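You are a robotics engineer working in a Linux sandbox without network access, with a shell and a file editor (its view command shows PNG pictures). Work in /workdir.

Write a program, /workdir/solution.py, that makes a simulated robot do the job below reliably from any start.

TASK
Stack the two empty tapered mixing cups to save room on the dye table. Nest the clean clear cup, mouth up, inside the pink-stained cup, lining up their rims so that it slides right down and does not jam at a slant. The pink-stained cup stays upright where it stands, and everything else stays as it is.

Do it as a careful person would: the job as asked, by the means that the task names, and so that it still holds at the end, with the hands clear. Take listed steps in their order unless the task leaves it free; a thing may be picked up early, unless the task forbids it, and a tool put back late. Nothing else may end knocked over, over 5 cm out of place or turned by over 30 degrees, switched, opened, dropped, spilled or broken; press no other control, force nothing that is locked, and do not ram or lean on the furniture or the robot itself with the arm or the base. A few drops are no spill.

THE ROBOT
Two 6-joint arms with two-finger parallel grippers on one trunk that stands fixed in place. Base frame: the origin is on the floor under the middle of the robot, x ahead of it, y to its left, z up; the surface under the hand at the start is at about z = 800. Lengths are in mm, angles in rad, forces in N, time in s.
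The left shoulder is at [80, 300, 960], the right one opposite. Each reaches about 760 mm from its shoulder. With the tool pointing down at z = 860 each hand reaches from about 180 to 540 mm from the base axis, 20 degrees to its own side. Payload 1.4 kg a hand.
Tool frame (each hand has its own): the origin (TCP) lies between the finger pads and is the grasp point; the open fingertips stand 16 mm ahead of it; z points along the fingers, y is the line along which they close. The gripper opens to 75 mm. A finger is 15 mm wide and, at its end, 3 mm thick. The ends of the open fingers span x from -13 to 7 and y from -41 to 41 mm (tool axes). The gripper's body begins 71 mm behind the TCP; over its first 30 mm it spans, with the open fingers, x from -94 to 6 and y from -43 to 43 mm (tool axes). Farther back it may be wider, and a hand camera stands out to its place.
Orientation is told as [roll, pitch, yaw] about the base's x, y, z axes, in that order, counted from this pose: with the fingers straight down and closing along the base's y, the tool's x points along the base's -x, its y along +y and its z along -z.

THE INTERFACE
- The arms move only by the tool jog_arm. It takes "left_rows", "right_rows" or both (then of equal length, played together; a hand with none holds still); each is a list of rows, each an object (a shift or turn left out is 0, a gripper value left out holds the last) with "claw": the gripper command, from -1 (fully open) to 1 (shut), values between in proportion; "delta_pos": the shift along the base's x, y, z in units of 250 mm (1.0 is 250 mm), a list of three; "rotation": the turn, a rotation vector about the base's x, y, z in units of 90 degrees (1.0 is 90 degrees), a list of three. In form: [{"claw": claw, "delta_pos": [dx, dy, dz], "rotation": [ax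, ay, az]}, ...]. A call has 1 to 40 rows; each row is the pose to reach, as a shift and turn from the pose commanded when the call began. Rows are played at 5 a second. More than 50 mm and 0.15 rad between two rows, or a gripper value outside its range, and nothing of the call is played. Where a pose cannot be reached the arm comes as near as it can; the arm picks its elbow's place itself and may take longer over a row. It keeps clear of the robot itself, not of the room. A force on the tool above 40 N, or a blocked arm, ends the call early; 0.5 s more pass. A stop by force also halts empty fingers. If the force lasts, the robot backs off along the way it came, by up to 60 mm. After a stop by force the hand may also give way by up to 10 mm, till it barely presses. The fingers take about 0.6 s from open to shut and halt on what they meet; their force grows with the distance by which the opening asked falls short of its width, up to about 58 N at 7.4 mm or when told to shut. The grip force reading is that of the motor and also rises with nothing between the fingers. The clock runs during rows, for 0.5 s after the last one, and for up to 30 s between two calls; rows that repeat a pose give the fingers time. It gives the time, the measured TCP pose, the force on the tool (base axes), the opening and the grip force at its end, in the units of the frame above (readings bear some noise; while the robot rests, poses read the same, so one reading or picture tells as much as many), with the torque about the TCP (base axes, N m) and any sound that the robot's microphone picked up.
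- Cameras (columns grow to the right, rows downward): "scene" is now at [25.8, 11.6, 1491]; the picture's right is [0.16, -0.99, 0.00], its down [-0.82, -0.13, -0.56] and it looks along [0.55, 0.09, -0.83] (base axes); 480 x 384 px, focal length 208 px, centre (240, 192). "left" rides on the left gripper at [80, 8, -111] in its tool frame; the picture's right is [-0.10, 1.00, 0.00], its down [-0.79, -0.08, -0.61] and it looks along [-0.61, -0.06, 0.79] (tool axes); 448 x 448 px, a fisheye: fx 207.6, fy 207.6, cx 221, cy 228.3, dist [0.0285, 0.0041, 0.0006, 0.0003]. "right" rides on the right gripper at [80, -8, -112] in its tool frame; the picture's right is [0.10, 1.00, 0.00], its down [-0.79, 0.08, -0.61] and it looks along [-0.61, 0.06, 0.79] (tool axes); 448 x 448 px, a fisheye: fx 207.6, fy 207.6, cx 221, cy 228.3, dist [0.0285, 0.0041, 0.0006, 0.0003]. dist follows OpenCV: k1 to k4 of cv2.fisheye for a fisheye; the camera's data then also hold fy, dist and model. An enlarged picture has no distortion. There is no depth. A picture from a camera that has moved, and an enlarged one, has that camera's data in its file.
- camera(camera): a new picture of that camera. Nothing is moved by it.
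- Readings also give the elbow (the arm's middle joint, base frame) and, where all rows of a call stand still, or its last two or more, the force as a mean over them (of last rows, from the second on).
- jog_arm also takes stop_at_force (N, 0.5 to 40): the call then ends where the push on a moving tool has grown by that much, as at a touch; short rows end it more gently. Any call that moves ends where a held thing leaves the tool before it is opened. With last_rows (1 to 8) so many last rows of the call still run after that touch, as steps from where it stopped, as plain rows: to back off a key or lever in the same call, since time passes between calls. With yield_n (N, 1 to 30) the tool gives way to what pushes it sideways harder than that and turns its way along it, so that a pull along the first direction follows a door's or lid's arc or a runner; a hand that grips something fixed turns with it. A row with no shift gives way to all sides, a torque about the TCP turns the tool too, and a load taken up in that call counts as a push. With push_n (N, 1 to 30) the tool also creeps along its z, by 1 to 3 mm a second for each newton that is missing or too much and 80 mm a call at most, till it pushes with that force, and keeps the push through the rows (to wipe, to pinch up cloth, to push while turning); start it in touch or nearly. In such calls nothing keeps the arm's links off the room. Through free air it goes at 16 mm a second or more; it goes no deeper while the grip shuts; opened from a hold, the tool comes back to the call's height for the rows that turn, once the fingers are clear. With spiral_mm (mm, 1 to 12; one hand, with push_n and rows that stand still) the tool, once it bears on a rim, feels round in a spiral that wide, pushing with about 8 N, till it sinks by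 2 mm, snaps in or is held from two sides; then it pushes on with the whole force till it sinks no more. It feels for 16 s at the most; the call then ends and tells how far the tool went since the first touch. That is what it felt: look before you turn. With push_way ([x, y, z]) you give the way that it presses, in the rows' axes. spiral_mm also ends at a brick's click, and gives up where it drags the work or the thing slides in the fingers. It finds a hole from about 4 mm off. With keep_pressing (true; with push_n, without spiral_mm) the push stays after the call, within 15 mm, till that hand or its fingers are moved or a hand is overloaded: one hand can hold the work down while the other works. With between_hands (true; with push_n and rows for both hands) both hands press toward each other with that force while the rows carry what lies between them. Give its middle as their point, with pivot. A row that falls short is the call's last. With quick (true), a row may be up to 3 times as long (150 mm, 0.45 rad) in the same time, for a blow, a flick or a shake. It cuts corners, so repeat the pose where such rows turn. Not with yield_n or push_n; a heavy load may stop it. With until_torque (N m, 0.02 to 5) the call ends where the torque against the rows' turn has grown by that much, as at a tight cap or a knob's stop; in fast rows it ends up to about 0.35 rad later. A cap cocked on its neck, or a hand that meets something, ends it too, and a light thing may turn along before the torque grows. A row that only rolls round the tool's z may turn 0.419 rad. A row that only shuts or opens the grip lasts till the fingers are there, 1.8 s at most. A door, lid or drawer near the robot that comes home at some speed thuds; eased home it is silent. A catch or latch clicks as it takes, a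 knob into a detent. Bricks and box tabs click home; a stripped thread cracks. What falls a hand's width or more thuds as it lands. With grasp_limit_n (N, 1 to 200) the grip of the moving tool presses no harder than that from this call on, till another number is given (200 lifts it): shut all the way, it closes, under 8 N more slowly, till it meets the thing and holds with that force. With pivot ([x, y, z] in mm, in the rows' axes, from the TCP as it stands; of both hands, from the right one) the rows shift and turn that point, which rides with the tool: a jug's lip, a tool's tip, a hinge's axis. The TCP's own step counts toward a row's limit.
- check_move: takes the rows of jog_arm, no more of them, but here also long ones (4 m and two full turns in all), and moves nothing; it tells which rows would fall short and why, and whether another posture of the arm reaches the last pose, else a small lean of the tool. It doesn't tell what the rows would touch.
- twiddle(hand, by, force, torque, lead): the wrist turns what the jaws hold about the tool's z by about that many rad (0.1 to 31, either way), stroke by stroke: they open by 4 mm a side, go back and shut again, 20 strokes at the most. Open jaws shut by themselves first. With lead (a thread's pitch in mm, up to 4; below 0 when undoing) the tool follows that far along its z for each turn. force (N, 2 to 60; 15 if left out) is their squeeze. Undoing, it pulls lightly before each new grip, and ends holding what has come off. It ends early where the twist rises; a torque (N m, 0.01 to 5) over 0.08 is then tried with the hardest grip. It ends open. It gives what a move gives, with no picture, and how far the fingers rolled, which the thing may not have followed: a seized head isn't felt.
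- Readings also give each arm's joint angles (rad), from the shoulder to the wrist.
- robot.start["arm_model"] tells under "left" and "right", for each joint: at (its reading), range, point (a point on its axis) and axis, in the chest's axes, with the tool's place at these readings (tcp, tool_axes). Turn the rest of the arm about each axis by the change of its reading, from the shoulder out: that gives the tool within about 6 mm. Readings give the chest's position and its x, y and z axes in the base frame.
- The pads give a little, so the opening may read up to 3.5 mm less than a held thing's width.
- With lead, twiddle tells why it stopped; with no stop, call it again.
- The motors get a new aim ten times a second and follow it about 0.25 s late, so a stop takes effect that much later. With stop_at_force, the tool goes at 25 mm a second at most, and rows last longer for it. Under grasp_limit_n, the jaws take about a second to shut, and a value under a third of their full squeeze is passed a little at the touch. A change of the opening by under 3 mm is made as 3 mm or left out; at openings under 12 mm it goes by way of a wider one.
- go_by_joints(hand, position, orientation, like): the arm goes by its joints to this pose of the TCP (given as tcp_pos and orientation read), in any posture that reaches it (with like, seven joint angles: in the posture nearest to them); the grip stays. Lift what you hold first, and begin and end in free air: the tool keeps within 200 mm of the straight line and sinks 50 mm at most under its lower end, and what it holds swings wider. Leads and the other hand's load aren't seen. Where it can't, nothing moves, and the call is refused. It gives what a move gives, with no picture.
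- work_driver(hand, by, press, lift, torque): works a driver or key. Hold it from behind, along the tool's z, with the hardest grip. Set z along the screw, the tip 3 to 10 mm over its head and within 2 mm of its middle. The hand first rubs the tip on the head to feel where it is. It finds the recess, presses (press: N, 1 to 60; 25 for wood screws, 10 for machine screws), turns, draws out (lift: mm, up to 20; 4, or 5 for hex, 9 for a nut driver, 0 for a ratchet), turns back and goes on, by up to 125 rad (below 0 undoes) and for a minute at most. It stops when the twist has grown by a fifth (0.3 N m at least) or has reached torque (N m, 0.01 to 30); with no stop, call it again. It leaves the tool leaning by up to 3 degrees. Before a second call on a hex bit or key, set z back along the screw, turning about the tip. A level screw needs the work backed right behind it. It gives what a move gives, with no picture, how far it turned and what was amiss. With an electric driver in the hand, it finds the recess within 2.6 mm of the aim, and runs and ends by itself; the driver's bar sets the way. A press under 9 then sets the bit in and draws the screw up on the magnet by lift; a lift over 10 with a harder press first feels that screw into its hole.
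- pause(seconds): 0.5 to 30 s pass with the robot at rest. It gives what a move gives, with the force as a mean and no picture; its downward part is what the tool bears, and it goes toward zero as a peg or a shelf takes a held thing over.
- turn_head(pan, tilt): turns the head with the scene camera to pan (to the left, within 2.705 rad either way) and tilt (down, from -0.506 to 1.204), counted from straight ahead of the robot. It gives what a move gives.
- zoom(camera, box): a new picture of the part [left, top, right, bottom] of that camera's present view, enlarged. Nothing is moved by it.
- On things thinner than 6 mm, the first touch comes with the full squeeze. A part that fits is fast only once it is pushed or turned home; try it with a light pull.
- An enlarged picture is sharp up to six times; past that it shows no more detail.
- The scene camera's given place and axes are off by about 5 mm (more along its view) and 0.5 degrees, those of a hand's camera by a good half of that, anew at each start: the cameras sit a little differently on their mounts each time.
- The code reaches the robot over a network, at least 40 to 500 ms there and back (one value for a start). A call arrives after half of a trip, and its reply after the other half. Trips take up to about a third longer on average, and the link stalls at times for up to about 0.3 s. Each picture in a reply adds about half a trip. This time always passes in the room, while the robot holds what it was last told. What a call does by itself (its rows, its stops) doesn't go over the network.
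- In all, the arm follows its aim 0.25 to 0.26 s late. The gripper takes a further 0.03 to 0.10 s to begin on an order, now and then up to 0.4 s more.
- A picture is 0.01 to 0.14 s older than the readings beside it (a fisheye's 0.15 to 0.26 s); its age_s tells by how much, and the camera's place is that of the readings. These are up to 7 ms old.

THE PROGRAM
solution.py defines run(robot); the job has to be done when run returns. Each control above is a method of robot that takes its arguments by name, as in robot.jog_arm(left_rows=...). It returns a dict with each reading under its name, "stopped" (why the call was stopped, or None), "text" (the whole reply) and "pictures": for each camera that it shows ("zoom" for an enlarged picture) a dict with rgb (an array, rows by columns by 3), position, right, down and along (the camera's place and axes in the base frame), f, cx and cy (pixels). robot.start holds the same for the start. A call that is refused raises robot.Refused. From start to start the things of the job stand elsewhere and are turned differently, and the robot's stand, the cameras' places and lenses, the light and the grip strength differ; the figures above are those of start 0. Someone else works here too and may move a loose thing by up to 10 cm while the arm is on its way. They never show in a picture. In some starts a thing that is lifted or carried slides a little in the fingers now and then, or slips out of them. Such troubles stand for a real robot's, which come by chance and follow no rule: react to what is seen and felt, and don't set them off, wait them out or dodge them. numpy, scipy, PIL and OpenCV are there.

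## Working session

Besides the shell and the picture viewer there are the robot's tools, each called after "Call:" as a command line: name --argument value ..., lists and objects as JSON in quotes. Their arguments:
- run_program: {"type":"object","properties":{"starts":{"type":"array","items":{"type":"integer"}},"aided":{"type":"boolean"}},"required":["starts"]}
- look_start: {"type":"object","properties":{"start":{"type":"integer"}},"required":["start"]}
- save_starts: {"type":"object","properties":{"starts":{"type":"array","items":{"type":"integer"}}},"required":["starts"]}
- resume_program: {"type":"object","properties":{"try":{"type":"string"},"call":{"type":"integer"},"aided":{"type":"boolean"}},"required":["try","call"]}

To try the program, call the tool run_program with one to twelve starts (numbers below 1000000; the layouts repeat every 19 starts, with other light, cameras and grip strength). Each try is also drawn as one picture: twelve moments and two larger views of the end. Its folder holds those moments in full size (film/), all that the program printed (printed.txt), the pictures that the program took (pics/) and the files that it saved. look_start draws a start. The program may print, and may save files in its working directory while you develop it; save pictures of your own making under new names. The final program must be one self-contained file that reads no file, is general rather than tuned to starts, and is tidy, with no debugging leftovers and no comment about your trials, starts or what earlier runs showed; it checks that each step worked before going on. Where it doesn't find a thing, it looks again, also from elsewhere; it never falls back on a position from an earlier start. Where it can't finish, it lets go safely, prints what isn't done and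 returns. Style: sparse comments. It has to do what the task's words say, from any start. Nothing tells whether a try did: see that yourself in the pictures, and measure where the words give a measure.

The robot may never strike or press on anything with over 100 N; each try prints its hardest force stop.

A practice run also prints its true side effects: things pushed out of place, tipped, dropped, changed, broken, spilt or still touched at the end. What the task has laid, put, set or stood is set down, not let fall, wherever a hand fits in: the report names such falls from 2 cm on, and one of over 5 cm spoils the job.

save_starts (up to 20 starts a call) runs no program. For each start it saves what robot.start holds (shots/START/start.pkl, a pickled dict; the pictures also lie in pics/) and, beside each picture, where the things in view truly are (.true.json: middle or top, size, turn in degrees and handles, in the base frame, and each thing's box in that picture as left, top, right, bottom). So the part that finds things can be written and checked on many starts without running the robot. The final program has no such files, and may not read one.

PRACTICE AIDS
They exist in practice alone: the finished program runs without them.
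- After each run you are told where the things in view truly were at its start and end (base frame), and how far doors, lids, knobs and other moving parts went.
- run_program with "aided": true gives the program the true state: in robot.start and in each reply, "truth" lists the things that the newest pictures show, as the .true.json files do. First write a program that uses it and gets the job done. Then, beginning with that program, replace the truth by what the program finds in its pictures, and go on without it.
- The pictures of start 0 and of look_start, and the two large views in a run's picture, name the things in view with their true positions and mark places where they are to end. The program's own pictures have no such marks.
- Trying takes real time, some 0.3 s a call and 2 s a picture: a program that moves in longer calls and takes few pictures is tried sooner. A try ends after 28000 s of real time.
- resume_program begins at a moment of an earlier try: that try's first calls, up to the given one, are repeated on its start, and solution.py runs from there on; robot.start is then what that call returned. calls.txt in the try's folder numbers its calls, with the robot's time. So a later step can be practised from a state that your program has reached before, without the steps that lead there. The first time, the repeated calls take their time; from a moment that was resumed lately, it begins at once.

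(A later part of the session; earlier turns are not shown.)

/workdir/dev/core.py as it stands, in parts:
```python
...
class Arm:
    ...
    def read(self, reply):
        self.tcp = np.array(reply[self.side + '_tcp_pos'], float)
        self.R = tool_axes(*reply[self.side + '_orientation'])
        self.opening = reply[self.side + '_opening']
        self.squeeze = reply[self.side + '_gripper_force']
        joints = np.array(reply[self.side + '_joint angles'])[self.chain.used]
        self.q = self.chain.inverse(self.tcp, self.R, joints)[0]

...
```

Call:
run_program --starts '[31,33,34,36,37,38,39,40,43,44,45,47]'

```text
start 31: the program ran to its end; ended at 87 s after 40 calls; force stops 0; side effects: none; picture: runs/017_start31/film.png
truly, at the start (base frame, mm): clear mixing cup middle [640.0, -21.0, 840.0], turned 90.0 degrees; stained mixing cup middle [717.0, 127.0, 841.0], turned -98.0 degrees; jar lid middle [499.0, -267.0, 888.0], turned -90.0 degrees; jar lid middle [451.0, -200.0, 888.0], turned -90.0 degrees; turquoise dye jar middle [499.0, -267.0, 846.0], turned -90.0 degrees; lemon yellow dye jar middle [451.0, -200.0, 846.0], turned -90.0 degrees; white cotton square middle [514.0, 332.0, 801.0], its own corners [[380.0, 453.0, 802.0], [388.0, 216.0, 801.0], [631.0, 219.0, 801.0], [624.0, 456.0, 802.0]], 100% lying open; round dye tub middle [496.0, -401.0, 846.0], turned -80.0 degrees; pink cloth bundle middle [496.0, -402.0, 834.0]; jar lid middle [477.0, -118.0, 888.0], turned -90.0 degrees; fuchsia dye jar middle [477.0, -118.0, 846.0], turned -90.0 degrees; fuchsia dye bottle middle [606.0, -236.0, 885.0], turned -90.0 degrees; nozzle cap middle [606.0, -236.0, 982.0], turned -90.0 degrees; yellow dye bottle middle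 [602.0, -167.0, 885.0], turned -90.0 degrees; nozzle cap middle [602.0, -167.0, 982.0], turned -90.0 degrees; red nozzle tip middle [602.0, -167.0, 1003.0], turned -90.0 degrees
truly, at the end (base frame, mm): clear mixing cup middle [717.0, 127.0, 848.0], turned 94.0 degrees; stained mixing cup middle [717.0, 127.0, 841.0], turned -98.0 degrees; jar lid middle [499.0, -267.0, 888.0], turned -90.0 degrees; jar lid middle [451.0, -200.0, 888.0], turned -90.0 degrees; turquoise dye jar middle [499.0, -267.0, 846.0], turned -90.0 degrees; lemon yellow dye jar middle [451.0, -200.0, 846.0], turned -90.0 degrees; round dye tub middle [496.0, -401.0, 846.0], turned -80.0 degrees; pink cloth bundle middle [496.0, -402.0, 834.0]; white cotton square middle [514.0, 332.0, 801.0], its own corners [[380.0, 453.0, 802.0], [388.0, 216.0, 801.0], [631.0, 219.0, 801.0], [624.0, 456.0, 802.0]], 100% lying open; jar lid middle [477.0, -118.0, 888.0], turned -90.0 degrees; fuchsia dye jar middle [477.0, -118.0, 846.0], turned -90.0 degrees; fuchsia dye bottle middle [606.0, -236.0, 885.0], turned -90.0 degrees; nozzle cap middle [606.0, -236.0, 982.0], turned -90.0 degrees; yellow dye bottle middle [602.0, -167.0, 885.0], turned -90.0 degrees; nozzle cap middle [602.0, -167.0, 982.0], turned -90.0 degrees; red nozzle tip middle [602.0, -167.0, 1003.0], turned -90.0 degrees
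The clear cup is nested in the pink-stained cup.

start 33: the program ran to its end; ended at 83 s after 40 calls; force stops 0; side effects: none; picture: runs/017_start33/film.png
truly, at the start (base frame, mm): clear mixing cup middle [571.0, -151.0, 840.0], turned -109.0 degrees; stained mixing cup middle [640.0, -49.0, 841.0], turned -86.0 degrees; jar lid middle [401.0, -300.0, 888.0], turned -90.0 degrees; lemon yellow dye jar middle [401.0, -300.0, 846.0], turned -90.0 degrees; white cotton square middle [464.0, 232.0, 801.0], its own corners [[330.0, 353.0, 802.0], [338.0, 116.0, 801.0], [581.0, 119.0, 801.0], [574.0, 356.0, 802.0]], 100% lying open; jar lid middle [427.0, -218.0, 888.0], turned -90.0 degrees; fuchsia dye jar middle [427.0, -218.0, 846.0], turned -90.0 degrees; turquoise dye jar middle [449.0, -367.0, 846.0], turned -90.0 degrees; yellow dye bottle middle [552.0, -267.0, 885.0], turned -90.0 degrees; round dye tub middle [446.0, -501.0, 846.0], turned -80.0 degrees; pink cloth bundle middle [446.0, -502.0, 834.0]; fuchsia dye bottle middle [556.0, -336.0, 885.0], turned -90.0 degrees; nozzle cap middle [552.0, -267.0, 982.0], turned -90.0 degrees; nozzle cap middle [556.0, -336.0, 982.0], turned -90.0 degrees; turquoise dye bottle middle [610.0, -295.0, 885.0], turned -90.0 degrees; nozzle cap middle [610.0, -295.0, 982.0], turned -90.0 degrees
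truly, at the end (base frame, mm): clear mixing cup middle [640.0, -49.0, 848.0], turned -99.0 degrees; stained mixing cup middle [640.0, -49.0, 841.0], turned -86.0 degrees; jar lid middle [401.0, -300.0, 888.0], turned -90.0 degrees; lemon yellow dye jar middle [401.0, -300.0, 846.0], turned -90.0 degrees; jar lid middle [427.0, -218.0, 888.0], turned -90.0 degrees; fuchsia dye jar middle [427.0, -218.0, 846.0], turned -90.0 degrees; turquoise dye jar middle [449.0, -367.0, 846.0], turned -90.0 degrees; white cotton square middle [464.0, 232.0, 801.0], its own corners [[330.0, 353.0, 802.0], [338.0, 116.0, 801.0], [581.0, 119.0, 801.0], [574.0, 356.0, 802.0]], 100% lying open; round dye tub middle [446.0, -501.0, 846.0], turned -80.0 degrees; yellow dye bottle middle [552.0, -267.0, 885.0], turned -90.0 degrees; pink cloth bundle middle [446.0, -502.0, 834.0]; fuchsia dye bottle middle [556.0, -336.0, 885.0], turned -90.0 degrees; nozzle cap middle [552.0, -267.0, 982.0], turned -90.0 degrees; nozzle cap middle [556.0, -336.0, 982.0], turned -90.0 degrees; turquoise dye bottle middle [610.0, -295.0, 885.0], turned -90.0 degrees; nozzle cap middle [610.0, -295.0, 982.0], turned -90.0 degrees
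The clear cup is nested in the pink-stained cup.

start 34: the program ran to its end; ended at 91 s after 45 calls; force stops 0; side effects: none; picture: runs/017_start34/film.png
truly, at the start (base frame, mm): clear mixing cup middle [516.0, -110.0, 840.0], turned 162.0 degrees; stained mixing cup middle [581.0, 15.0, 841.0], turned -160.0 degrees; jar lid middle [351.0, -300.0, 888.0], turned -90.0 degrees; lemon yellow dye jar middle [351.0, -300.0, 846.0], turned -90.0 degrees; jar lid middle [399.0, -367.0, 888.0], turned -90.0 degrees; white cotton square middle [414.0, 232.0, 801.0], its own corners [[280.0, 353.0, 802.0], [288.0, 116.0, 801.0], [531.0, 119.0, 801.0], [524.0, 356.0, 802.0]], 100% lying open; turquoise dye jar middle [399.0, -367.0, 846.0], turned -90.0 degrees; round dye tub middle [396.0, -501.0, 846.0], turned -80.0 degrees; pink cloth bundle middle [396.0, -502.0, 834.0]; jar lid middle [377.0, -218.0, 888.0], turned -90.0 degrees; fuchsia dye jar middle [377.0, -218.0, 846.0], turned -90.0 degrees; fuchsia dye bottle middle [506.0, -336.0, 885.0], turned -90.0 degrees; nozzle cap middle [506.0, -336.0, 982.0], turned -90.0 degrees; yellow dye bottle middle [502.0, -267.0, 885.0], turned -90.0 degrees; nozzle cap middle [502.0, -267.0, 982.0], turned -90.0 degrees; red nozzle tip middle [502.0, -267.0, 1003.0], turned -90.0 degrees
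truly, at the end (base frame, mm): clear mixing cup middle [582.0, 15.0, 849.0], turned -174.0 degrees; stained mixing cup middle [581.0, 15.0, 841.0], turned -160.0 degrees; jar lid middle [351.0, -300.0, 888.0], turned -90.0 degrees; lemon yellow dye jar middle [351.0, -300.0, 846.0], turned -90.0 degrees; jar lid middle [399.0, -367.0, 888.0], turned -90.0 degrees; turquoise dye jar middle [399.0, -367.0, 846.0], turned -90.0 degrees; round dye tub middle [396.0, -501.0, 846.0], turned -80.0 degrees; pink cloth bundle middle [396.0, -502.0, 834.0]; jar lid middle [377.0, -218.0, 888.0], turned -90.0 degrees; fuchsia dye jar middle [377.0, -218.0, 846.0], turned -90.0 degrees; white cotton square middle [414.0, 232.0, 801.0], its own corners [[280.0, 353.0, 802.0], [288.0, 116.0, 801.0], [531.0, 119.0, 801.0], [524.0, 356.0, 802.0]], 100% lying open; fuchsia dye bottle middle [506.0, -336.0, 885.0], turned -90.0 degrees; nozzle cap middle [506.0, -336.0, 982.0], turned -90.0 degrees; yellow dye bottle middle [502.0, -267.0, 885.0], turned -90.0 degrees; nozzle cap middle [502.0, -267.0, 982.0], turned -90.0 degrees; red nozzle tip middle [502.0, -267.0, 1003.0], turned -90.0 degrees
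The clear cup is nested in the pink-stained cup.

start 36: the program ran to its end; ended at 83 s after 40 calls; force stops 0; side effects: none; picture: runs/017_start36/film.png
truly, at the start (base frame, mm): clear mixing cup middle [525.0, -76.0, 840.0], turned 136.0 degrees; stained mixing cup middle [632.0, 37.0, 841.0], turned 104.0 degrees; jar lid middle [459.0, -299.0, 888.0], turned -91.0 degrees; lemon yellow dye jar middle [459.0, -299.0, 846.0], turned -91.0 degrees; jar lid middle [477.0, -218.0, 888.0], turned -90.0 degrees; jar lid middle [500.0, -367.0, 888.0], turned -91.0 degrees; fuchsia dye jar middle [477.0, -218.0, 846.0], turned -90.0 degrees; turquoise dye jar middle [500.0, -367.0, 846.0], turned -91.0 degrees; white cotton square middle [514.0, 232.0, 801.0], its own corners [[380.0, 353.0, 802.0], [388.0, 116.0, 801.0], [631.0, 119.0, 801.0], [624.0, 356.0, 802.0]], 100% lying open; yellow dye bottle middle [602.0, -267.0, 885.0], turned -90.0 degrees; fuchsia dye bottle middle [606.0, -336.0, 885.0], turned -90.0 degrees; nozzle cap middle [602.0, -267.0, 982.0], turned -90.0 degrees; nozzle cap middle [606.0, -336.0, 982.0], turned -90.0 degrees; round dye tub middle [496.0, -501.0, 846.0], turned -80.0 degrees; pink cloth bundle middle [496.0, -502.0, 834.0]; turquoise dye bottle middle [660.0, -295.0, 885.0], turned -90.0 degrees
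truly, at the end (base frame, mm): clear mixing cup middle [632.0, 37.0, 849.0], turned 151.0 degrees; stained mixing cup middle [632.0, 37.0, 841.0], turned 104.0 degrees; jar lid middle [459.0, -299.0, 888.0], turned -91.0 degrees; lemon yellow dye jar middle [459.0, -299.0, 846.0], turned -91.0 degrees; jar lid middle [477.0, -218.0, 888.0], turned -90.0 degrees; jar lid middle [500.0, -367.0, 888.0], turned -91.0 degrees; fuchsia dye jar middle [477.0, -218.0, 846.0], turned -90.0 degrees; turquoise dye jar middle [500.0, -367.0, 846.0], turned -91.0 degrees; white cotton square middle [514.0, 232.0, 801.0], its own corners [[380.0, 353.0, 802.0], [388.0, 116.0, 801.0], [631.0, 119.0, 801.0], [624.0, 356.0, 802.0]], 100% lying open; yellow dye bottle middle [602.0, -267.0, 885.0], turned -90.0 degrees; fuchsia dye bottle middle [606.0, -336.0, 885.0], turned -90.0 degrees; nozzle cap middle [602.0, -267.0, 982.0], turned -90.0 degrees; round dye tub middle [496.0, -501.0, 846.0], turned -80.0 degrees; pink cloth bundle middle [496.0, -502.0, 834.0]; turquoise dye bottle middle [660.0, -295.0, 885.0], turned -90.0 degrees; nozzle cap middle [660.0, -295.0, 982.0], turned -90.0 degrees
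The clear cup is nested in the pink-stained cup.

start 37: the program ran to its end; ended at 96 s after 46 calls; force stops 0; side effects: none; picture: runs/017_start37/film.png
truly, at the start (base frame, mm): clear mixing cup middle [468.0, -103.0, 840.0], turned 130.0 degrees; stained mixing cup middle [624.0, 3.0, 841.0], turned 56.0 degrees; jar lid middle [401.0, -300.0, 888.0], turned -90.0 degrees; lemon yellow dye jar middle [401.0, -300.0, 846.0], turned -90.0 degrees; white cotton square middle [464.0, 232.0, 801.0], its own corners [[330.0, 353.0, 802.0], [338.0, 116.0, 801.0], [581.0, 119.0, 801.0], [574.0, 356.0, 802.0]], 100% lying open; jar lid middle [427.0, -218.0, 888.0], turned -90.0 degrees; fuchsia dye jar middle [427.0, -218.0, 846.0], turned -90.0 degrees; jar lid middle [449.0, -367.0, 888.0], turned -90.0 degrees; turquoise dye jar middle [449.0, -367.0, 846.0], turned -90.0 degrees; yellow dye bottle middle [552.0, -267.0, 885.0], turned -90.0 degrees; round dye tub middle [446.0, -501.0, 846.0], turned -80.0 degrees; pink cloth bundle middle [446.0, -502.0, 834.0]; fuchsia dye bottle middle [556.0, -336.0, 885.0], turned -90.0 degrees; nozzle cap middle [552.0, -267.0, 982.0], turned -90.0 degrees; nozzle cap middle [556.0, -336.0, 982.0], turned -90.0 degrees; turquoise dye bottle middle [610.0, -295.0, 885.0], turned -90.0 degrees
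truly, at the end (base frame, mm): clear mixing cup middle [624.0, 3.0, 849.0], turned 145.0 degrees; stained mixing cup middle [624.0, 3.0, 841.0], turned 56.0 degrees; jar lid middle [401.0, -300.0, 888.0], turned -90.0 degrees; lemon yellow dye jar middle [401.0, -300.0, 846.0], turned -90.0 degrees; jar lid middle [427.0, -218.0, 888.0], turned -90.0 degrees; fuchsia dye jar middle [427.0, -218.0, 846.0], turned -90.0 degrees; jar lid middle [449.0, -367.0, 888.0], turned -90.0 degrees; turquoise dye jar middle [449.0, -367.0, 846.0], turned -90.0 degrees; white cotton square middle [464.0, 232.0, 801.0], its own corners [[330.0, 353.0, 802.0], [338.0, 116.0, 801.0], [581.0, 119.0, 801.0], [574.0, 356.0, 802.0]], 100% lying open; yellow dye bottle middle [552.0, -267.0, 885.0], turned -90.0 degrees; round dye tub middle [446.0, -501.0, 846.0], turned -80.0 degrees; pink cloth bundle middle [446.0, -502.0, 834.0]; fuchsia dye bottle middle [556.0, -336.0, 885.0], turned -90.0 degrees; nozzle cap middle [552.0, -267.0, 982.0], turned -90.0 degrees; nozzle cap middle [556.0, -336.0, 982.0], turned -90.0 degrees; turquoise dye bottle middle [610.0, -295.0, 885.0], turned -90.0 degrees
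The clear cup is nested in the pink-stained cup.

start 38: the program ran to its end; ended at 87 s after 43 calls; force stops 0; side effects: none; picture: runs/017_start38/film.png
truly, at the start (base frame, mm): clear mixing cup middle [587.0, -89.0, 840.0], turned -42.0 degrees; stained mixing cup middle [652.0, 102.0, 841.0], turned 152.0 degrees; jar lid middle [401.0, -250.0, 888.0], turned -90.0 degrees; white cotton square middle [464.0, 282.0, 801.0], its own corners [[330.0, 403.0, 802.0], [338.0, 166.0, 801.0], [581.0, 169.0, 801.0], [574.0, 406.0, 802.0]], 100% lying open; lemon yellow dye jar middle [401.0, -250.0, 846.0], turned -90.0 degrees; jar lid middle [449.0, -317.0, 888.0], turned -90.0 degrees; turquoise dye jar middle [449.0, -317.0, 846.0], turned -90.0 degrees; jar lid middle [427.0, -168.0, 888.0], turned -90.0 degrees; fuchsia dye jar middle [427.0, -168.0, 846.0], turned -90.0 degrees; round dye tub middle [446.0, -451.0, 846.0], turned -80.0 degrees; pink cloth bundle middle [446.0, -452.0, 834.0]; fuchsia dye bottle middle [556.0, -286.0, 885.0], turned -90.0 degrees; yellow dye bottle middle [552.0, -217.0, 885.0], turned -90.0 degrees; nozzle cap middle [556.0, -286.0, 982.0], turned -90.0 degrees; nozzle cap middle [552.0, -217.0, 982.0], turned -90.0 degrees; turquoise dye bottle middle [610.0, -245.0, 885.0], turned -90.0 degrees
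truly, at the end (base frame, mm): clear mixing cup middle [652.0, 102.0, 847.0], turned -27.0 degrees; stained mixing cup middle [652.0, 102.0, 841.0], turned 153.0 degrees; jar lid middle [401.0, -250.0, 888.0], turned -90.0 degrees; lemon yellow dye jar middle [401.0, -250.0, 846.0], turned -90.0 degrees; jar lid middle [449.0, -317.0, 888.0], turned -90.0 degrees; turquoise dye jar middle [449.0, -317.0, 846.0], turned -90.0 degrees; white cotton square middle [464.0, 282.0, 801.0], its own corners [[330.0, 403.0, 802.0], [338.0, 166.0, 801.0], [581.0, 169.0, 801.0], [574.0, 406.0, 802.0]], 100% lying open; jar lid middle [427.0, -168.0, 888.0], turned -90.0 degrees; fuchsia dye jar middle [427.0, -168.0, 846.0], turned -90.0 degrees; round dye tub middle [446.0, -451.0, 846.0], turned -80.0 degrees; pink cloth bundle middle [446.0, -452.0, 834.0]; fuchsia dye bottle middle [556.0, -286.0, 885.0], turned -90.0 degrees; yellow dye bottle middle [552.0, -217.0, 885.0], turned -90.0 degrees; nozzle cap middle [556.0, -286.0, 982.0], turned -90.0 degrees; nozzle cap middle [552.0, -217.0, 982.0], turned -90.0 degrees; turquoise dye bottle middle [610.0, -245.0, 885.0], turned -90.0 degrees
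The clear cup is nested in the pink-stained cup.

start 39: the program ran to its end; ended at 91 s after 43 calls; force stops 0; side effects: none; picture: runs/017_start39/film.png
truly, at the start (base frame, mm): clear mixing cup middle [535.0, -111.0, 840.0], turned -117.0 degrees; stained mixing cup middle [617.0, 25.0, 841.0], turned -145.0 degrees; white cotton square middle [464.0, 282.0, 801.0], its own corners [[330.0, 403.0, 802.0], [338.0, 166.0, 801.0], [581.0, 169.0, 801.0], [574.0, 406.0, 802.0]], 100% lying open; jar lid middle [401.0, -250.0, 888.0], turned -90.0 degrees; lemon yellow dye jar middle [401.0, -250.0, 846.0], turned -90.0 degrees; jar lid middle [449.0, -317.0, 888.0], turned -90.0 degrees; turquoise dye jar middle [449.0, -317.0, 846.0], turned -90.0 degrees; jar lid middle [427.0, -168.0, 888.0], turned -90.0 degrees; fuchsia dye jar middle [427.0, -168.0, 846.0], turned -90.0 degrees; round dye tub middle [446.0, -451.0, 846.0], turned -80.0 degrees; pink cloth bundle middle [446.0, -452.0, 834.0]; fuchsia dye bottle middle [556.0, -286.0, 885.0], turned -90.0 degrees; yellow dye bottle middle [552.0, -217.0, 885.0], turned -90.0 degrees; nozzle cap middle [556.0, -286.0, 982.0], turned -90.0 degrees; nozzle cap middle [552.0, -217.0, 982.0], turned -90.0 degrees; turquoise dye bottle middle [610.0, -245.0, 885.0], turned -90.0 degrees
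truly, at the end (base frame, mm): clear mixing cup middle [617.0, 25.0, 849.0], turned -104.0 degrees; stained mixing cup middle [617.0, 25.0, 841.0], turned -145.0 degrees; jar lid middle [401.0, -250.0, 888.0], turned -90.0 degrees; lemon yellow dye jar middle [401.0, -250.0, 846.0], turned -90.0 degrees; jar lid middle [449.0, -317.0, 888.0], turned -90.0 degrees; turquoise dye jar middle [449.0, -317.0, 846.0], turned -90.0 degrees; white cotton square middle [464.0, 282.0, 801.0], its own corners [[330.0, 403.0, 802.0], [338.0, 166.0, 801.0], [581.0, 169.0, 801.0], [574.0, 406.0, 802.0]], 100% lying open; jar lid middle [427.0, -168.0, 888.0], turned -90.0 degrees; fuchsia dye jar middle [427.0, -168.0, 846.0], turned -90.0 degrees; round dye tub middle [446.0, -451.0, 846.0], turned -80.0 degrees; pink cloth bundle middle [446.0, -452.0, 834.0]; fuchsia dye bottle middle [556.0, -286.0, 885.0], turned -90.0 degrees; yellow dye bottle middle [552.0, -217.0, 885.0], turned -90.0 degrees; nozzle cap middle [556.0, -286.0, 982.0], turned -90.0 degrees; nozzle cap middle [552.0, -217.0, 982.0], turned -90.0 degrees; turquoise dye bottle middle [610.0, -245.0, 885.0], turned -90.0 degrees
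The clear cup is nested in the pink-stained cup.

start 40: the program ran to its end; ended at 88 s after 40 calls; force stops 0; side effects: none; picture: runs/017_start40/film.png
truly, at the start (base frame, mm): clear mixing cup middle [570.0, -144.0, 840.0], turned -173.0 degrees; stained mixing cup middle [598.0, -18.0, 841.0], turned -92.0 degrees; jar lid middle [401.0, -300.0, 888.0], turned -90.0 degrees; lemon yellow dye jar middle [401.0, -300.0, 846.0], turned -90.0 degrees; white cotton square middle [464.0, 232.0, 801.0], its own corners [[330.0, 353.0, 802.0], [338.0, 116.0, 801.0], [581.0, 119.0, 801.0], [574.0, 356.0, 802.0]], 100% lying open; jar lid middle [427.0, -218.0, 888.0], turned -90.0 degrees; fuchsia dye jar middle [427.0, -218.0, 846.0], turned -90.0 degrees; turquoise dye jar middle [449.0, -367.0, 846.0], turned -90.0 degrees; yellow dye bottle middle [552.0, -267.0, 885.0], turned -90.0 degrees; round dye tub middle [446.0, -501.0, 846.0], turned -80.0 degrees; pink cloth bundle middle [446.0, -502.0, 834.0]; fuchsia dye bottle middle [556.0, -336.0, 885.0], turned -90.0 degrees; nozzle cap middle [552.0, -267.0, 982.0], turned -90.0 degrees; nozzle cap middle [556.0, -336.0, 982.0], turned -90.0 degrees; turquoise dye bottle middle [610.0, -295.0, 885.0], turned -90.0 degrees; nozzle cap middle [610.0, -295.0, 982.0], turned -90.0 degrees
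truly, at the end (base frame, mm): clear mixing cup middle [598.0, -18.0, 849.0], turned -165.0 degrees; stained mixing cup middle [598.0, -18.0, 841.0], turned -92.0 degrees; jar lid middle [401.0, -300.0, 888.0], turned -90.0 degrees; lemon yellow dye jar middle [401.0, -300.0, 846.0], turned -90.0 degrees; jar lid middle [427.0, -218.0, 888.0], turned -90.0 degrees; fuchsia dye jar middle [427.0, -218.0, 846.0], turned -90.0 degrees; turquoise dye jar middle [449.0, -367.0, 846.0], turned -90.0 degrees; white cotton square middle [464.0, 232.0, 801.0], its own corners [[330.0, 353.0, 802.0], [338.0, 116.0, 801.0], [581.0, 119.0, 801.0], [574.0, 356.0, 802.0]], 100% lying open; yellow dye bottle middle [552.0, -267.0, 885.0], turned -90.0 degrees; round dye tub middle [446.0, -501.0, 846.0], turned -80.0 degrees; pink cloth bundle middle [446.0, -502.0, 834.0]; fuchsia dye bottle middle [556.0, -336.0, 885.0], turned -90.0 degrees; nozzle cap middle [552.0, -267.0, 982.0], turned -90.0 degrees; nozzle cap middle [556.0, -336.0, 982.0], turned -90.0 degrees; turquoise dye bottle middle [610.0, -295.0, 885.0], turned -90.0 degrees; nozzle cap middle [610.0, -295.0, 982.0], turned -90.0 degrees
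The clear cup is nested in the pink-stained cup.

start 43: the program ran to its end; ended at 84 s after 40 calls; force stops 0; side effects: none; picture: runs/017_start43/film.png
truly, at the start (base frame, mm): clear mixing cup middle [526.0, -10.0, 840.0], turned -26.0 degrees; stained mixing cup middle [648.0, 51.0, 841.0], turned 53.0 degrees; jar lid middle [499.0, -267.0, 888.0], turned -90.0 degrees; jar lid middle [451.0, -200.0, 888.0], turned -90.0 degrees; turquoise dye jar middle [499.0, -267.0, 846.0], turned -90.0 degrees; lemon yellow dye jar middle [451.0, -200.0, 846.0], turned -90.0 degrees; white cotton square middle [514.0, 332.0, 801.0], its own corners [[380.0, 453.0, 802.0], [388.0, 216.0, 801.0], [631.0, 219.0, 801.0], [624.0, 456.0, 802.0]], 100% lying open; round dye tub middle [496.0, -401.0, 846.0], turned -80.0 degrees; pink cloth bundle middle [496.0, -402.0, 834.0]; jar lid middle [477.0, -118.0, 888.0], turned -90.0 degrees; fuchsia dye jar middle [477.0, -118.0, 846.0], turned -90.0 degrees; fuchsia dye bottle middle [606.0, -236.0, 885.0], turned -90.0 degrees; nozzle cap middle [606.0, -236.0, 982.0], turned -90.0 degrees; yellow dye bottle middle [602.0, -167.0, 885.0], turned -90.0 degrees; nozzle cap middle [602.0, -167.0, 982.0], turned -90.0 degrees; red nozzle tip middle [602.0, -167.0, 1003.0], turned -90.0 degrees
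truly, at the end (base frame, mm): clear mixing cup middle [647.0, 50.0, 848.0], turned -21.0 degrees; stained mixing cup middle [647.0, 50.0, 841.0], turned 55.0 degrees; jar lid middle [499.0, -267.0, 888.0], turned -90.0 degrees; jar lid middle [451.0, -200.0, 888.0], turned -90.0 degrees; turquoise dye jar middle [499.0, -267.0, 846.0], turned -90.0 degrees; lemon yellow dye jar middle [451.0, -200.0, 846.0], turned -90.0 degrees; round dye tub middle [496.0, -401.0, 846.0], turned -80.0 degrees; pink cloth bundle middle [496.0, -402.0, 834.0]; white cotton square middle [514.0, 332.0, 801.0], its own corners [[380.0, 453.0, 802.0], [388.0, 216.0, 801.0], [631.0, 219.0, 801.0], [624.0, 456.0, 802.0]], 100% lying open; jar lid middle [477.0, -118.0, 888.0], turned -90.0 degrees; fuchsia dye jar middle [477.0, -118.0, 846.0], turned -90.0 degrees; fuchsia dye bottle middle [606.0, -236.0, 885.0], turned -90.0 degrees; nozzle cap middle [606.0, -236.0, 982.0], turned -90.0 degrees; yellow dye bottle middle [602.0, -167.0, 885.0], turned -90.0 degrees; nozzle cap middle [602.0, -167.0, 982.0], turned -90.0 degrees; red nozzle tip middle [602.0, -167.0, 1003.0], turned -90.0 degrees
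The clear cup is nested in the pink-stained cup.

start 44: the program ran to its end; ended at 112 s after 46 calls; force stops 0; side effects: none; picture: runs/017_start44/film.png
truly, at the start (base frame, mm): clear mixing cup middle [515.0, 19.0, 840.0], turned -5.0 degrees; stained mixing cup middle [611.0, 133.0, 841.0], turned -29.0 degrees; white cotton square middle [464.0, 332.0, 801.0], its own corners [[330.0, 453.0, 802.0], [338.0, 216.0, 801.0], [581.0, 219.0, 801.0], [574.0, 456.0, 802.0]], 100% lying open; jar lid middle [401.0, -200.0, 888.0], turned -90.0 degrees; lemon yellow dye jar middle [401.0, -200.0, 846.0], turned -90.0 degrees; jar lid middle [449.0, -267.0, 888.0], turned -90.0 degrees; turquoise dye jar middle [449.0, -267.0, 846.0], turned -90.0 degrees; round dye tub middle [446.0, -401.0, 846.0], turned -80.0 degrees; pink cloth bundle middle [446.0, -402.0, 834.0]; jar lid middle [427.0, -118.0, 888.0], turned -90.0 degrees; fuchsia dye jar middle [427.0, -118.0, 846.0], turned -90.0 degrees; fuchsia dye bottle middle [556.0, -236.0, 885.0], turned -90.0 degrees; nozzle cap middle [556.0, -236.0, 982.0], turned -90.0 degrees; yellow dye bottle middle [552.0, -167.0, 885.0], turned -90.0 degrees; nozzle cap middle [552.0, -167.0, 982.0], turned -90.0 degrees; red nozzle tip middle [552.0, -167.0, 1003.0], turned -90.0 degrees
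truly, at the end (base frame, mm): clear mixing cup middle [611.0, 133.0, 850.0], turned 9.0 degrees; stained mixing cup middle [611.0, 133.0, 841.0], turned -29.0 degrees; jar lid middle [401.0, -200.0, 888.0], turned -90.0 degrees; lemon yellow dye jar middle [401.0, -200.0, 846.0], turned -90.0 degrees; jar lid middle [449.0, -267.0, 888.0], turned -90.0 degrees; turquoise dye jar middle [449.0, -267.0, 846.0], turned -90.0 degrees; round dye tub middle [446.0, -401.0, 846.0], turned -80.0 degrees; pink cloth bundle middle [446.0, -402.0, 834.0]; white cotton square middle [464.0, 332.0, 801.0], its own corners [[330.0, 453.0, 802.0], [338.0, 216.0, 801.0], [581.0, 219.0, 801.0], [574.0, 456.0, 802.0]], 100% lying open; jar lid middle [427.0, -118.0, 888.0], turned -90.0 degrees; fuchsia dye jar middle [427.0, -118.0, 846.0], turned -90.0 degrees; fuchsia dye bottle middle [556.0, -236.0, 885.0], turned -90.0 degrees; nozzle cap middle [556.0, -236.0, 982.0], turned -90.0 degrees; yellow dye bottle middle [552.0, -167.0, 885.0], turned -90.0 degrees; nozzle cap middle [552.0, -167.0, 982.0], turned -90.0 degrees; red nozzle tip middle [552.0, -167.0, 1003.0], turned -90.0 degrees
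The clear cup is nested in the pink-stained cup.

start 45: the program ran to its end; ended at 96 s after 46 calls; force stops 0; side effects: none; picture: runs/017_start45/film.png
truly, at the start (base frame, mm): clear mixing cup middle [519.0, -117.0, 840.0], turned -91.0 degrees; stained mixing cup middle [638.0, -15.0, 841.0], turned 47.0 degrees; jar lid middle [401.0, -300.0, 888.0], turned -90.0 degrees; lemon yellow dye jar middle [401.0, -300.0, 846.0], turned -90.0 degrees; white cotton square middle [464.0, 232.0, 801.0], its own corners [[330.0, 353.0, 802.0], [338.0, 116.0, 801.0], [581.0, 119.0, 801.0], [574.0, 356.0, 802.0]], 100% lying open; jar lid middle [427.0, -218.0, 888.0], turned -90.0 degrees; fuchsia dye jar middle [427.0, -218.0, 846.0], turned -90.0 degrees; jar lid middle [449.0, -367.0, 888.0], turned -90.0 degrees; turquoise dye jar middle [449.0, -367.0, 846.0], turned -90.0 degrees; yellow dye bottle middle [552.0, -267.0, 885.0], turned -90.0 degrees; round dye tub middle [446.0, -501.0, 846.0], turned -80.0 degrees; pink cloth bundle middle [446.0, -502.0, 834.0]; fuchsia dye bottle middle [556.0, -336.0, 885.0], turned -90.0 degrees; nozzle cap middle [552.0, -267.0, 982.0], turned -90.0 degrees; nozzle cap middle [556.0, -336.0, 982.0], turned -90.0 degrees; turquoise dye bottle middle [610.0, -295.0, 885.0], turned -90.0 degrees
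truly, at the end (base frame, mm): clear mixing cup middle [638.0, -15.0, 849.0], turned -77.0 degrees; stained mixing cup middle [638.0, -15.0, 841.0], turned 47.0 degrees; jar lid middle [401.0, -300.0, 888.0], turned -90.0 degrees; lemon yellow dye jar middle [401.0, -300.0, 846.0], turned -90.0 degrees; jar lid middle [427.0, -218.0, 888.0], turned -90.0 degrees; fuchsia dye jar middle [427.0, -218.0, 846.0], turned -90.0 degrees; jar lid middle [449.0, -367.0, 888.0], turned -90.0 degrees; turquoise dye jar middle [449.0, -367.0, 846.0], turned -90.0 degrees; white cotton square middle [464.0, 232.0, 801.0], its own corners [[330.0, 353.0, 802.0], [338.0, 116.0, 801.0], [581.0, 119.0, 801.0], [574.0, 356.0, 802.0]], 100% lying open; round dye tub middle [446.0, -501.0, 846.0], turned -80.0 degrees; yellow dye bottle middle [552.0, -267.0, 885.0], turned -90.0 degrees; pink cloth bundle middle [446.0, -502.0, 834.0]; fuchsia dye bottle middle [556.0, -336.0, 885.0], turned -90.0 degrees; nozzle cap middle [552.0, -267.0, 982.0], turned -90.0 degrees; nozzle cap middle [556.0, -336.0, 982.0], turned -90.0 degrees; turquoise dye bottle middle [610.0, -295.0, 885.0], turned -90.0 degrees
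The clear cup is nested in the pink-stained cup.

start 47: the program ran to its end; ended at 92 s after 40 calls; force stops 0; side effects: none; picture: runs/017_start47/film.png
truly, at the start (base frame, mm): clear mixing cup middle [470.0, 1.0, 840.0], turned 71.0 degrees; stained mixing cup middle [593.0, 48.0, 841.0], turned -81.0 degrees; white cotton square middle [464.0, 332.0, 801.0], its own corners [[330.0, 453.0, 802.0], [338.0, 216.0, 801.0], [581.0, 219.0, 801.0], [574.0, 456.0, 802.0]], 100% lying open; jar lid middle [401.0, -200.0, 888.0], turned -90.0 degrees; lemon yellow dye jar middle [401.0, -200.0, 846.0], turned -90.0 degrees; jar lid middle [449.0, -267.0, 888.0], turned -90.0 degrees; turquoise dye jar middle [449.0, -267.0, 846.0], turned -90.0 degrees; round dye tub middle [446.0, -401.0, 846.0], turned -80.0 degrees; pink cloth bundle middle [446.0, -402.0, 834.0]; jar lid middle [427.0, -118.0, 888.0], turned -90.0 degrees; fuchsia dye jar middle [427.0, -118.0, 846.0], turned -90.0 degrees; fuchsia dye bottle middle [556.0, -236.0, 885.0], turned -90.0 degrees; nozzle cap middle [556.0, -236.0, 982.0], turned -90.0 degrees; yellow dye bottle middle [552.0, -167.0, 885.0], turned -90.0 degrees; nozzle cap middle [552.0, -167.0, 982.0], turned -90.0 degrees; red nozzle tip middle [552.0, -167.0, 1003.0], turned -90.0 degrees
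truly, at the end (base frame, mm): clear mixing cup middle [593.0, 48.0, 848.0], turned 86.0 degrees; stained mixing cup middle [593.0, 48.0, 841.0], turned -81.0 degrees; jar lid middle [401.0, -200.0, 888.0], turned -90.0 degrees; lemon yellow dye jar middle [401.0, -200.0, 846.0], turned -90.0 degrees; jar lid middle [449.0, -267.0, 888.0], turned -90.0 degrees; turquoise dye jar middle [449.0, -267.0, 846.0], turned -90.0 degrees; round dye tub middle [446.0, -401.0, 846.0], turned -80.0 degrees; pink cloth bundle middle [446.0, -402.0, 834.0]; white cotton square middle [464.0, 332.0, 801.0], its own corners [[330.0, 453.0, 802.0], [338.0, 216.0, 801.0], [581.0, 219.0, 801.0], [574.0, 456.0, 802.0]], 100% lying open; jar lid middle [427.0, -118.0, 888.0], turned -90.0 degrees; fuchsia dye jar middle [427.0, -118.0, 846.0], turned -90.0 degrees; fuchsia dye bottle middle [556.0, -236.0, 885.0], turned -90.0 degrees; nozzle cap middle [556.0, -236.0, 982.0], turned -90.0 degrees; yellow dye bottle middle [552.0, -167.0, 885.0], turned -90.0 degrees; nozzle cap middle [552.0, -167.0, 982.0], turned -90.0 degrees; red nozzle tip middle [552.0, -167.0, 1003.0], turned -90.0 degrees
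The clear cup is nested in the pink-stained cup.
```

```bash
cd /workdir; cat > dev/sum.py <<'EOF'
import sys,re,glob,numpy as np
np.set_printoptions(precision=1, suppress=True, linewidth=220)
def vec(s): return np.array([float(x) for x in s.split()])
for run in sorted(glob.glob(f'/workdir/runs/{sys.argv[1]}_*'),key=lambda r:int(r.split('start')[1])):
    try: L=open(run+'/log.txt').read().splitlines()
    except Exception: continue
    H=[(vec(m[1]),vec(m[2]),float(m[3]),float(m[4])) for l in L for m in [re.search(r'held \[.*?\] tool \[(.*?)\] lean \[.*?\] \[(.*?)\] (\S+) (\S+)',l)] if m]
    S={k:[float(m[1]) for l in L for m in [re.search(r'sight %s .*\] (\d\.\d\d)'%k,l)] if m] for k in ('clear','stained')}
    g=[l for l in L if ' gap ' in l]; ins=[l for l in L if 'inside' in l]
    cand=[re.search(r'stained (\S+) clear (\S+)',l).groups() for l in L if 'cand' in l]
    if not H: print(run[14:],'no hold'); continue
    P=np.array([h[0] for h in H]); A=np.array([h[1] for h in H])
    print(run[18:],'grip',P[0],'drift',np.abs(P-P[0]).max().round(1),np.abs(A-A[0]).max().round(1),'min',min(h[2] for h in H),min(S['clear'] or [0]),min(S['stained'] or [0]),'head',[max(c) for c in cand][:4],
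      g and ' '.join(g[-1].split('] [')[0].split()[1:])+']', ins and re.sub(r'array|[()]| +(?= )','',ins[-1].split('inside')[1].split(' [c')[0]))
    for l in L:
        if 'SETBACK' in l or 'STOP' in l: print('    ',l[:200])
EOF
python3 dev/sum.py 017; python3 dev/sum.py 016; cat runs/017_start44/log.txt | cut -c1-150
```

```text
start31 grip [-5.   0.1  8.3] drift 2.6 3.7 min 0.6 0.63 0.64 head ['0.73', '0.75'] gap 6.88 [-0.5 -0.3 25.7]  [-1.6, 0.3, 4.7], [-0.9, 0.3], 0.77 
start33 grip [-3.4 -0.1  4.6] drift 0.4 0.3 min 0.51 0.58 0.58 head ['0.74', '0.77'] gap 7.32 [ 0.7 0.1 21.9]  [-0.2, 0.3, 5.4], [0.5, 0.4], 0.69 
start34 grip [-3.3 -0.2  9.4] drift 0.2 0.2 min 0.62 0.61 0.62 head ['0.67', '0.78'] gap 6.13 [ 1.8 0.2 18.3]  [-1. , 0.1, 6.6], [-1. , 0.1], 0.85 
start36 grip [-3.4  0.1  5.8] drift 0.5 0.3 min 0.56 0.57 0.59 head ['0.68', '0.77'] gap 8.96 [-0. -1. 23.1]  [-0.1, 0.2, 5.2], [-0.9, -0.2], 0.8 
start37 grip [-2.9  0.1  5.8] drift 0.2 0.2 min 0.62 0.6 0.67 head ['0.71', '0.78'] gap 4.88 [ 0.8 0.3 18.2]  [-1.2, 1.4, 6.2], [-0.7, 0.6], 0.81 
start38 grip [-4.  -0.4  5.6] drift 0.4 0.5 min 0.52 0.58 0.58 head ['0.77', '0.76'] gap 7.63 [ 1.5 -1.4 22.1]  [-0.9, 0.1, 3.8], [-0.6, 0.1], 0.74 
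start39 grip [-4.8 -0.   6.1] drift 0.3 0.3 min 0.58 0.61 0.63 head ['0.65', '0.77'] gap 5.92 [-0.1 0.8 21.]  [-0.8, 0.9, 5.5], [-1.2, 0.4], 0.8 
start40 grip [-2.  -0.   7.5] drift 0.3 0.2 min 0.58 0.63 0.68 head ['0.69', '0.72'] gap 7.20 [ 0.2 -0.8 19.1]  [-3.4, 1. , 7.1], [-0.1, -0.7], 0.81 
start43 grip [-3.8  0.1  7.7] drift 0.3 0.2 min 0.55 0.57 0.61 head ['0.72', '0.77'] gap 6.19 [-0.9 -1.8 19.7]  [-1.2, -0. , 5. ], [-0.5, -0.4], 0.81 
start44 grip [-5.1 -0.1  5.7] drift 6.8 6.1 min 0.59 0.6 0.73 head ['0.77', '0.76'] gap 5.35 [-0.7 0.7 19.2]  [-0.2, -0.5, 6. ], [-0.4, -0.2], 0.82 
start45 grip [-3.7  0.   5.8] drift 0.4 0.3 min 0.51 0.53 0.58 head ['0.74', '0.77'] gap 7.61 [-0.3 -0.7 21.9]  [-1.3, 0.3, 5.9], [-0.9, -0.1], 0.75 
start47 grip [-4.3 -0.3  5.4] drift 0.5 0.3 min 0.53 0.57 0.64 head ['0.75', '0.80'] gap 5.98 [ 0.2 -1. 21.1]  [-0.5, -0.1, 4.3], [-0.5, -0. ], 0.75 
start2 grip [-2.8 -0.4  7.2] drift 0.5 0.3 min 0.6 0.57 0.63 head ['0.71', '0.74'] gap 4.83 [ 0.7 -1.3 17.9]  [ 1. , -0.2, 5.5], [-0.7, -0.2], 0.8
start5 grip [-6.1  0.2  5.8] drift 0.4 0.3 min 0.6 0.59 0.66 head ['0.73', '0.74'] gap 5.46 [-0.1 0.1 22.1]  [ 1.6, -0.4, 4. ], [0.3, 0.1], 0.81
start7 grip [-4.4 -0.1  5.2] drift 0.3 0.3 min 0.62 0.59 0.67 head ['0.72', '0.80'] gap 5.52 [ 0.5 -0.5 20.8]  [ 0.1, -0.2, 5.8], [-0.5, 0.3], 0.83
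start9 grip [-5.2 -0.3  5.5] drift 0.5 0.3 min 0.53 0.58 0.65 head ['0.71', '0.78'] gap 5.97 [ 0.3 -0.3 21.7]  [ 1.6, -0.9, 4. ], [-0.4, -0. ], 0.79
start10 grip [-5.4  0.2  6. ] drift 0.3 0.2 min 0.62 0.62 0.69 head ['0.74', '0.76'] gap 5.20 [ 0.8 0.2 21.]  [0.7, 0.1, 6.4], [-1.4, 0.2], 0.83
start11 grip [-4.1 -0.1  5.6] drift 0.6 1.3 min 0.55 0.54 0.64 head ['0.73', '0.80'] gap 5.86 [ 0.9 -0.9 21.2]  [ 0.3, -0.5, 4.6], [-1.3, -0.1], 0.74
start30 grip [-5.4 -0.1  5.3] drift 3.3 2.1 min 0.58 0.54 0.6 head ['0.73', '0.80'] gap 5.61 [ 0.4 0.9 22.3]  [ 0.6, -0.9, 5.6], [-1.3, -1. ], 0.8
4 cand [607.  124.1 799.2] 0.70 stained 0.77 clear 0.52  
5 cand [505.6   9.8 805.9] 0.82 stained 0.28 clear 0.76  
5 pitch 64.00 [ 0.8 -0.6 -0. ]  
8 calib 0.91 [-3.   0.4  3.3]  
9 sight clear mouth [515.5  19.4 872.9] off [ 10.3   9.  -14.4] lean [ 1.1 -0.8] tool [34.6 13.3 82.2] 0.70  
11 sight clear mouth [519.7  18.9 873.5] off [ 3.9  0.8 -0. ] lean [0.7 0.6] tool [-26.5   2.7  44. ] 0.60  
13 sight clear mouth [520.7  19.5 873.6] off [1.  0.6 0.2] lean [0.9 0.2] tool [-13.5   2.1  25.3] 0.63  
15 sight clear mouth [521.3  19.7 873.9] off [0.7 0.2 0.3] lean [0.7 0.3] tool [-5.1  0.1  5.3] 0.62  
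17 held [515.7  23.5 872.1] tool [-5.1 -0.1  5.7] lean [0.6 0.3] [ -0.2 -25.1] 0.63 71.10 9.60  
19 held [514.5  25.1 894.8] tool [-5.1 -0.   5.6] lean [0.5 0.4] [ -0.1 -25.1] 0.62 71.10 9.40  
21 held [513.3  25.4 981. ] tool [-5.3 -0.2  5.8] lean [0.6 0.1] [ -0.3 -25.1] 0.62 71.10 9.20  
23 held [597.3 124.9 977.2] tool [-2.8 -0.4  5. ] lean [-1.3 -2.3] [ -2.5 -26.1] 0.61 71.00 9.50  
24 sight stained mouth [615.3 134.3 875.8] off [10.5  9.7 -8.7] lean [1.1 0.5] tool [84.3 14.4 58.1] 0.75  
26 held [609.3 135.4 965.9] tool [-2.8 -0.4  5. ] lean [-0.2 -0.3] [ -2.5 -26.1] 0.63 71.00 9.20  
27 sight stained mouth [615.9 133.9 876.2] off [-0.7 -0.2  0.2] lean [0.4 0.5] tool [77.   3.8 46.7] 0.74  
27 gap 92 [-1.3 -0.4 90.1] [-0.7  0.8 93.9]  
29 held [610.8 135.3 922.4] tool [-0.6 -0.3  4.9] lean [-1.2 -2.6] [ -5.4 -26.5] 0.63 70.90 8.30  
30 sight stained mouth [616.  133.7 876.2] off [-0.1 -0.2 -0. ] lean [0.1 0.5] tool [38.2  2.  26. ] 0.77  
30 gap 48 [-1.   0.  44.2] [ 0.7  4.4 48.1]  
32 held [613.8 135.5 924.5] tool [ 1.5 -0.   5.5] lean [-2.9 -0.3] [ -6.2 -28.9] 0.59 70.70 6.70  
33 sight stained mouth [616.4 134.  876.1] off [ 0.3  0.4 -0.1] lean [0.1 0.6] tool [41.5  3.5 25. ] 0.75  
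33 gap 48 [ 1.5 -0.  44.6] [ 5.7  1.3 48.5]  
35 held [612.7 135.8 926.6] tool [1.7 0.  5.4] lean [ 0.2 -0.2] [ -6.1 -28.9] 0.64 70.70 7.30  
36 sight stained mouth [615.8 133.7 876.6] off [-0.6 -0.4  0.5] lean [0.1 0.6] tool [41.2  4.  28.4] 0.77  
36 gap 48 [ 0.6  0.7 45.8] [ 0.4  1.7 49.6]  
38 held [610.6 135.5 899.9] tool [ 1.7 -0.1  5.5] lean [ 0.1 -0.3] [ -6.3 -28.9] 0.69 70.70 7.50  
39 sight stained mouth [614.7 133.1 876.4] off [-1.  -0.5 -0.1] lean [-0.1  0.6] tool [17.7  1.5 16. ] 0.75  
39 gap 5.35 [-0.7  0.7 19.2] [-0.8  2.  23. ]  
43 sight stained mouth [615.4 131.6 877. ] off [ 0.7 -1.6  0.5] lean [0.4 0.3] tool [37.9 -2.1 64.1] 0.73  
44 inside (array([-0.2, -0.5,  6. ]), array([-0.4, -0.2]), 0.82)  
```

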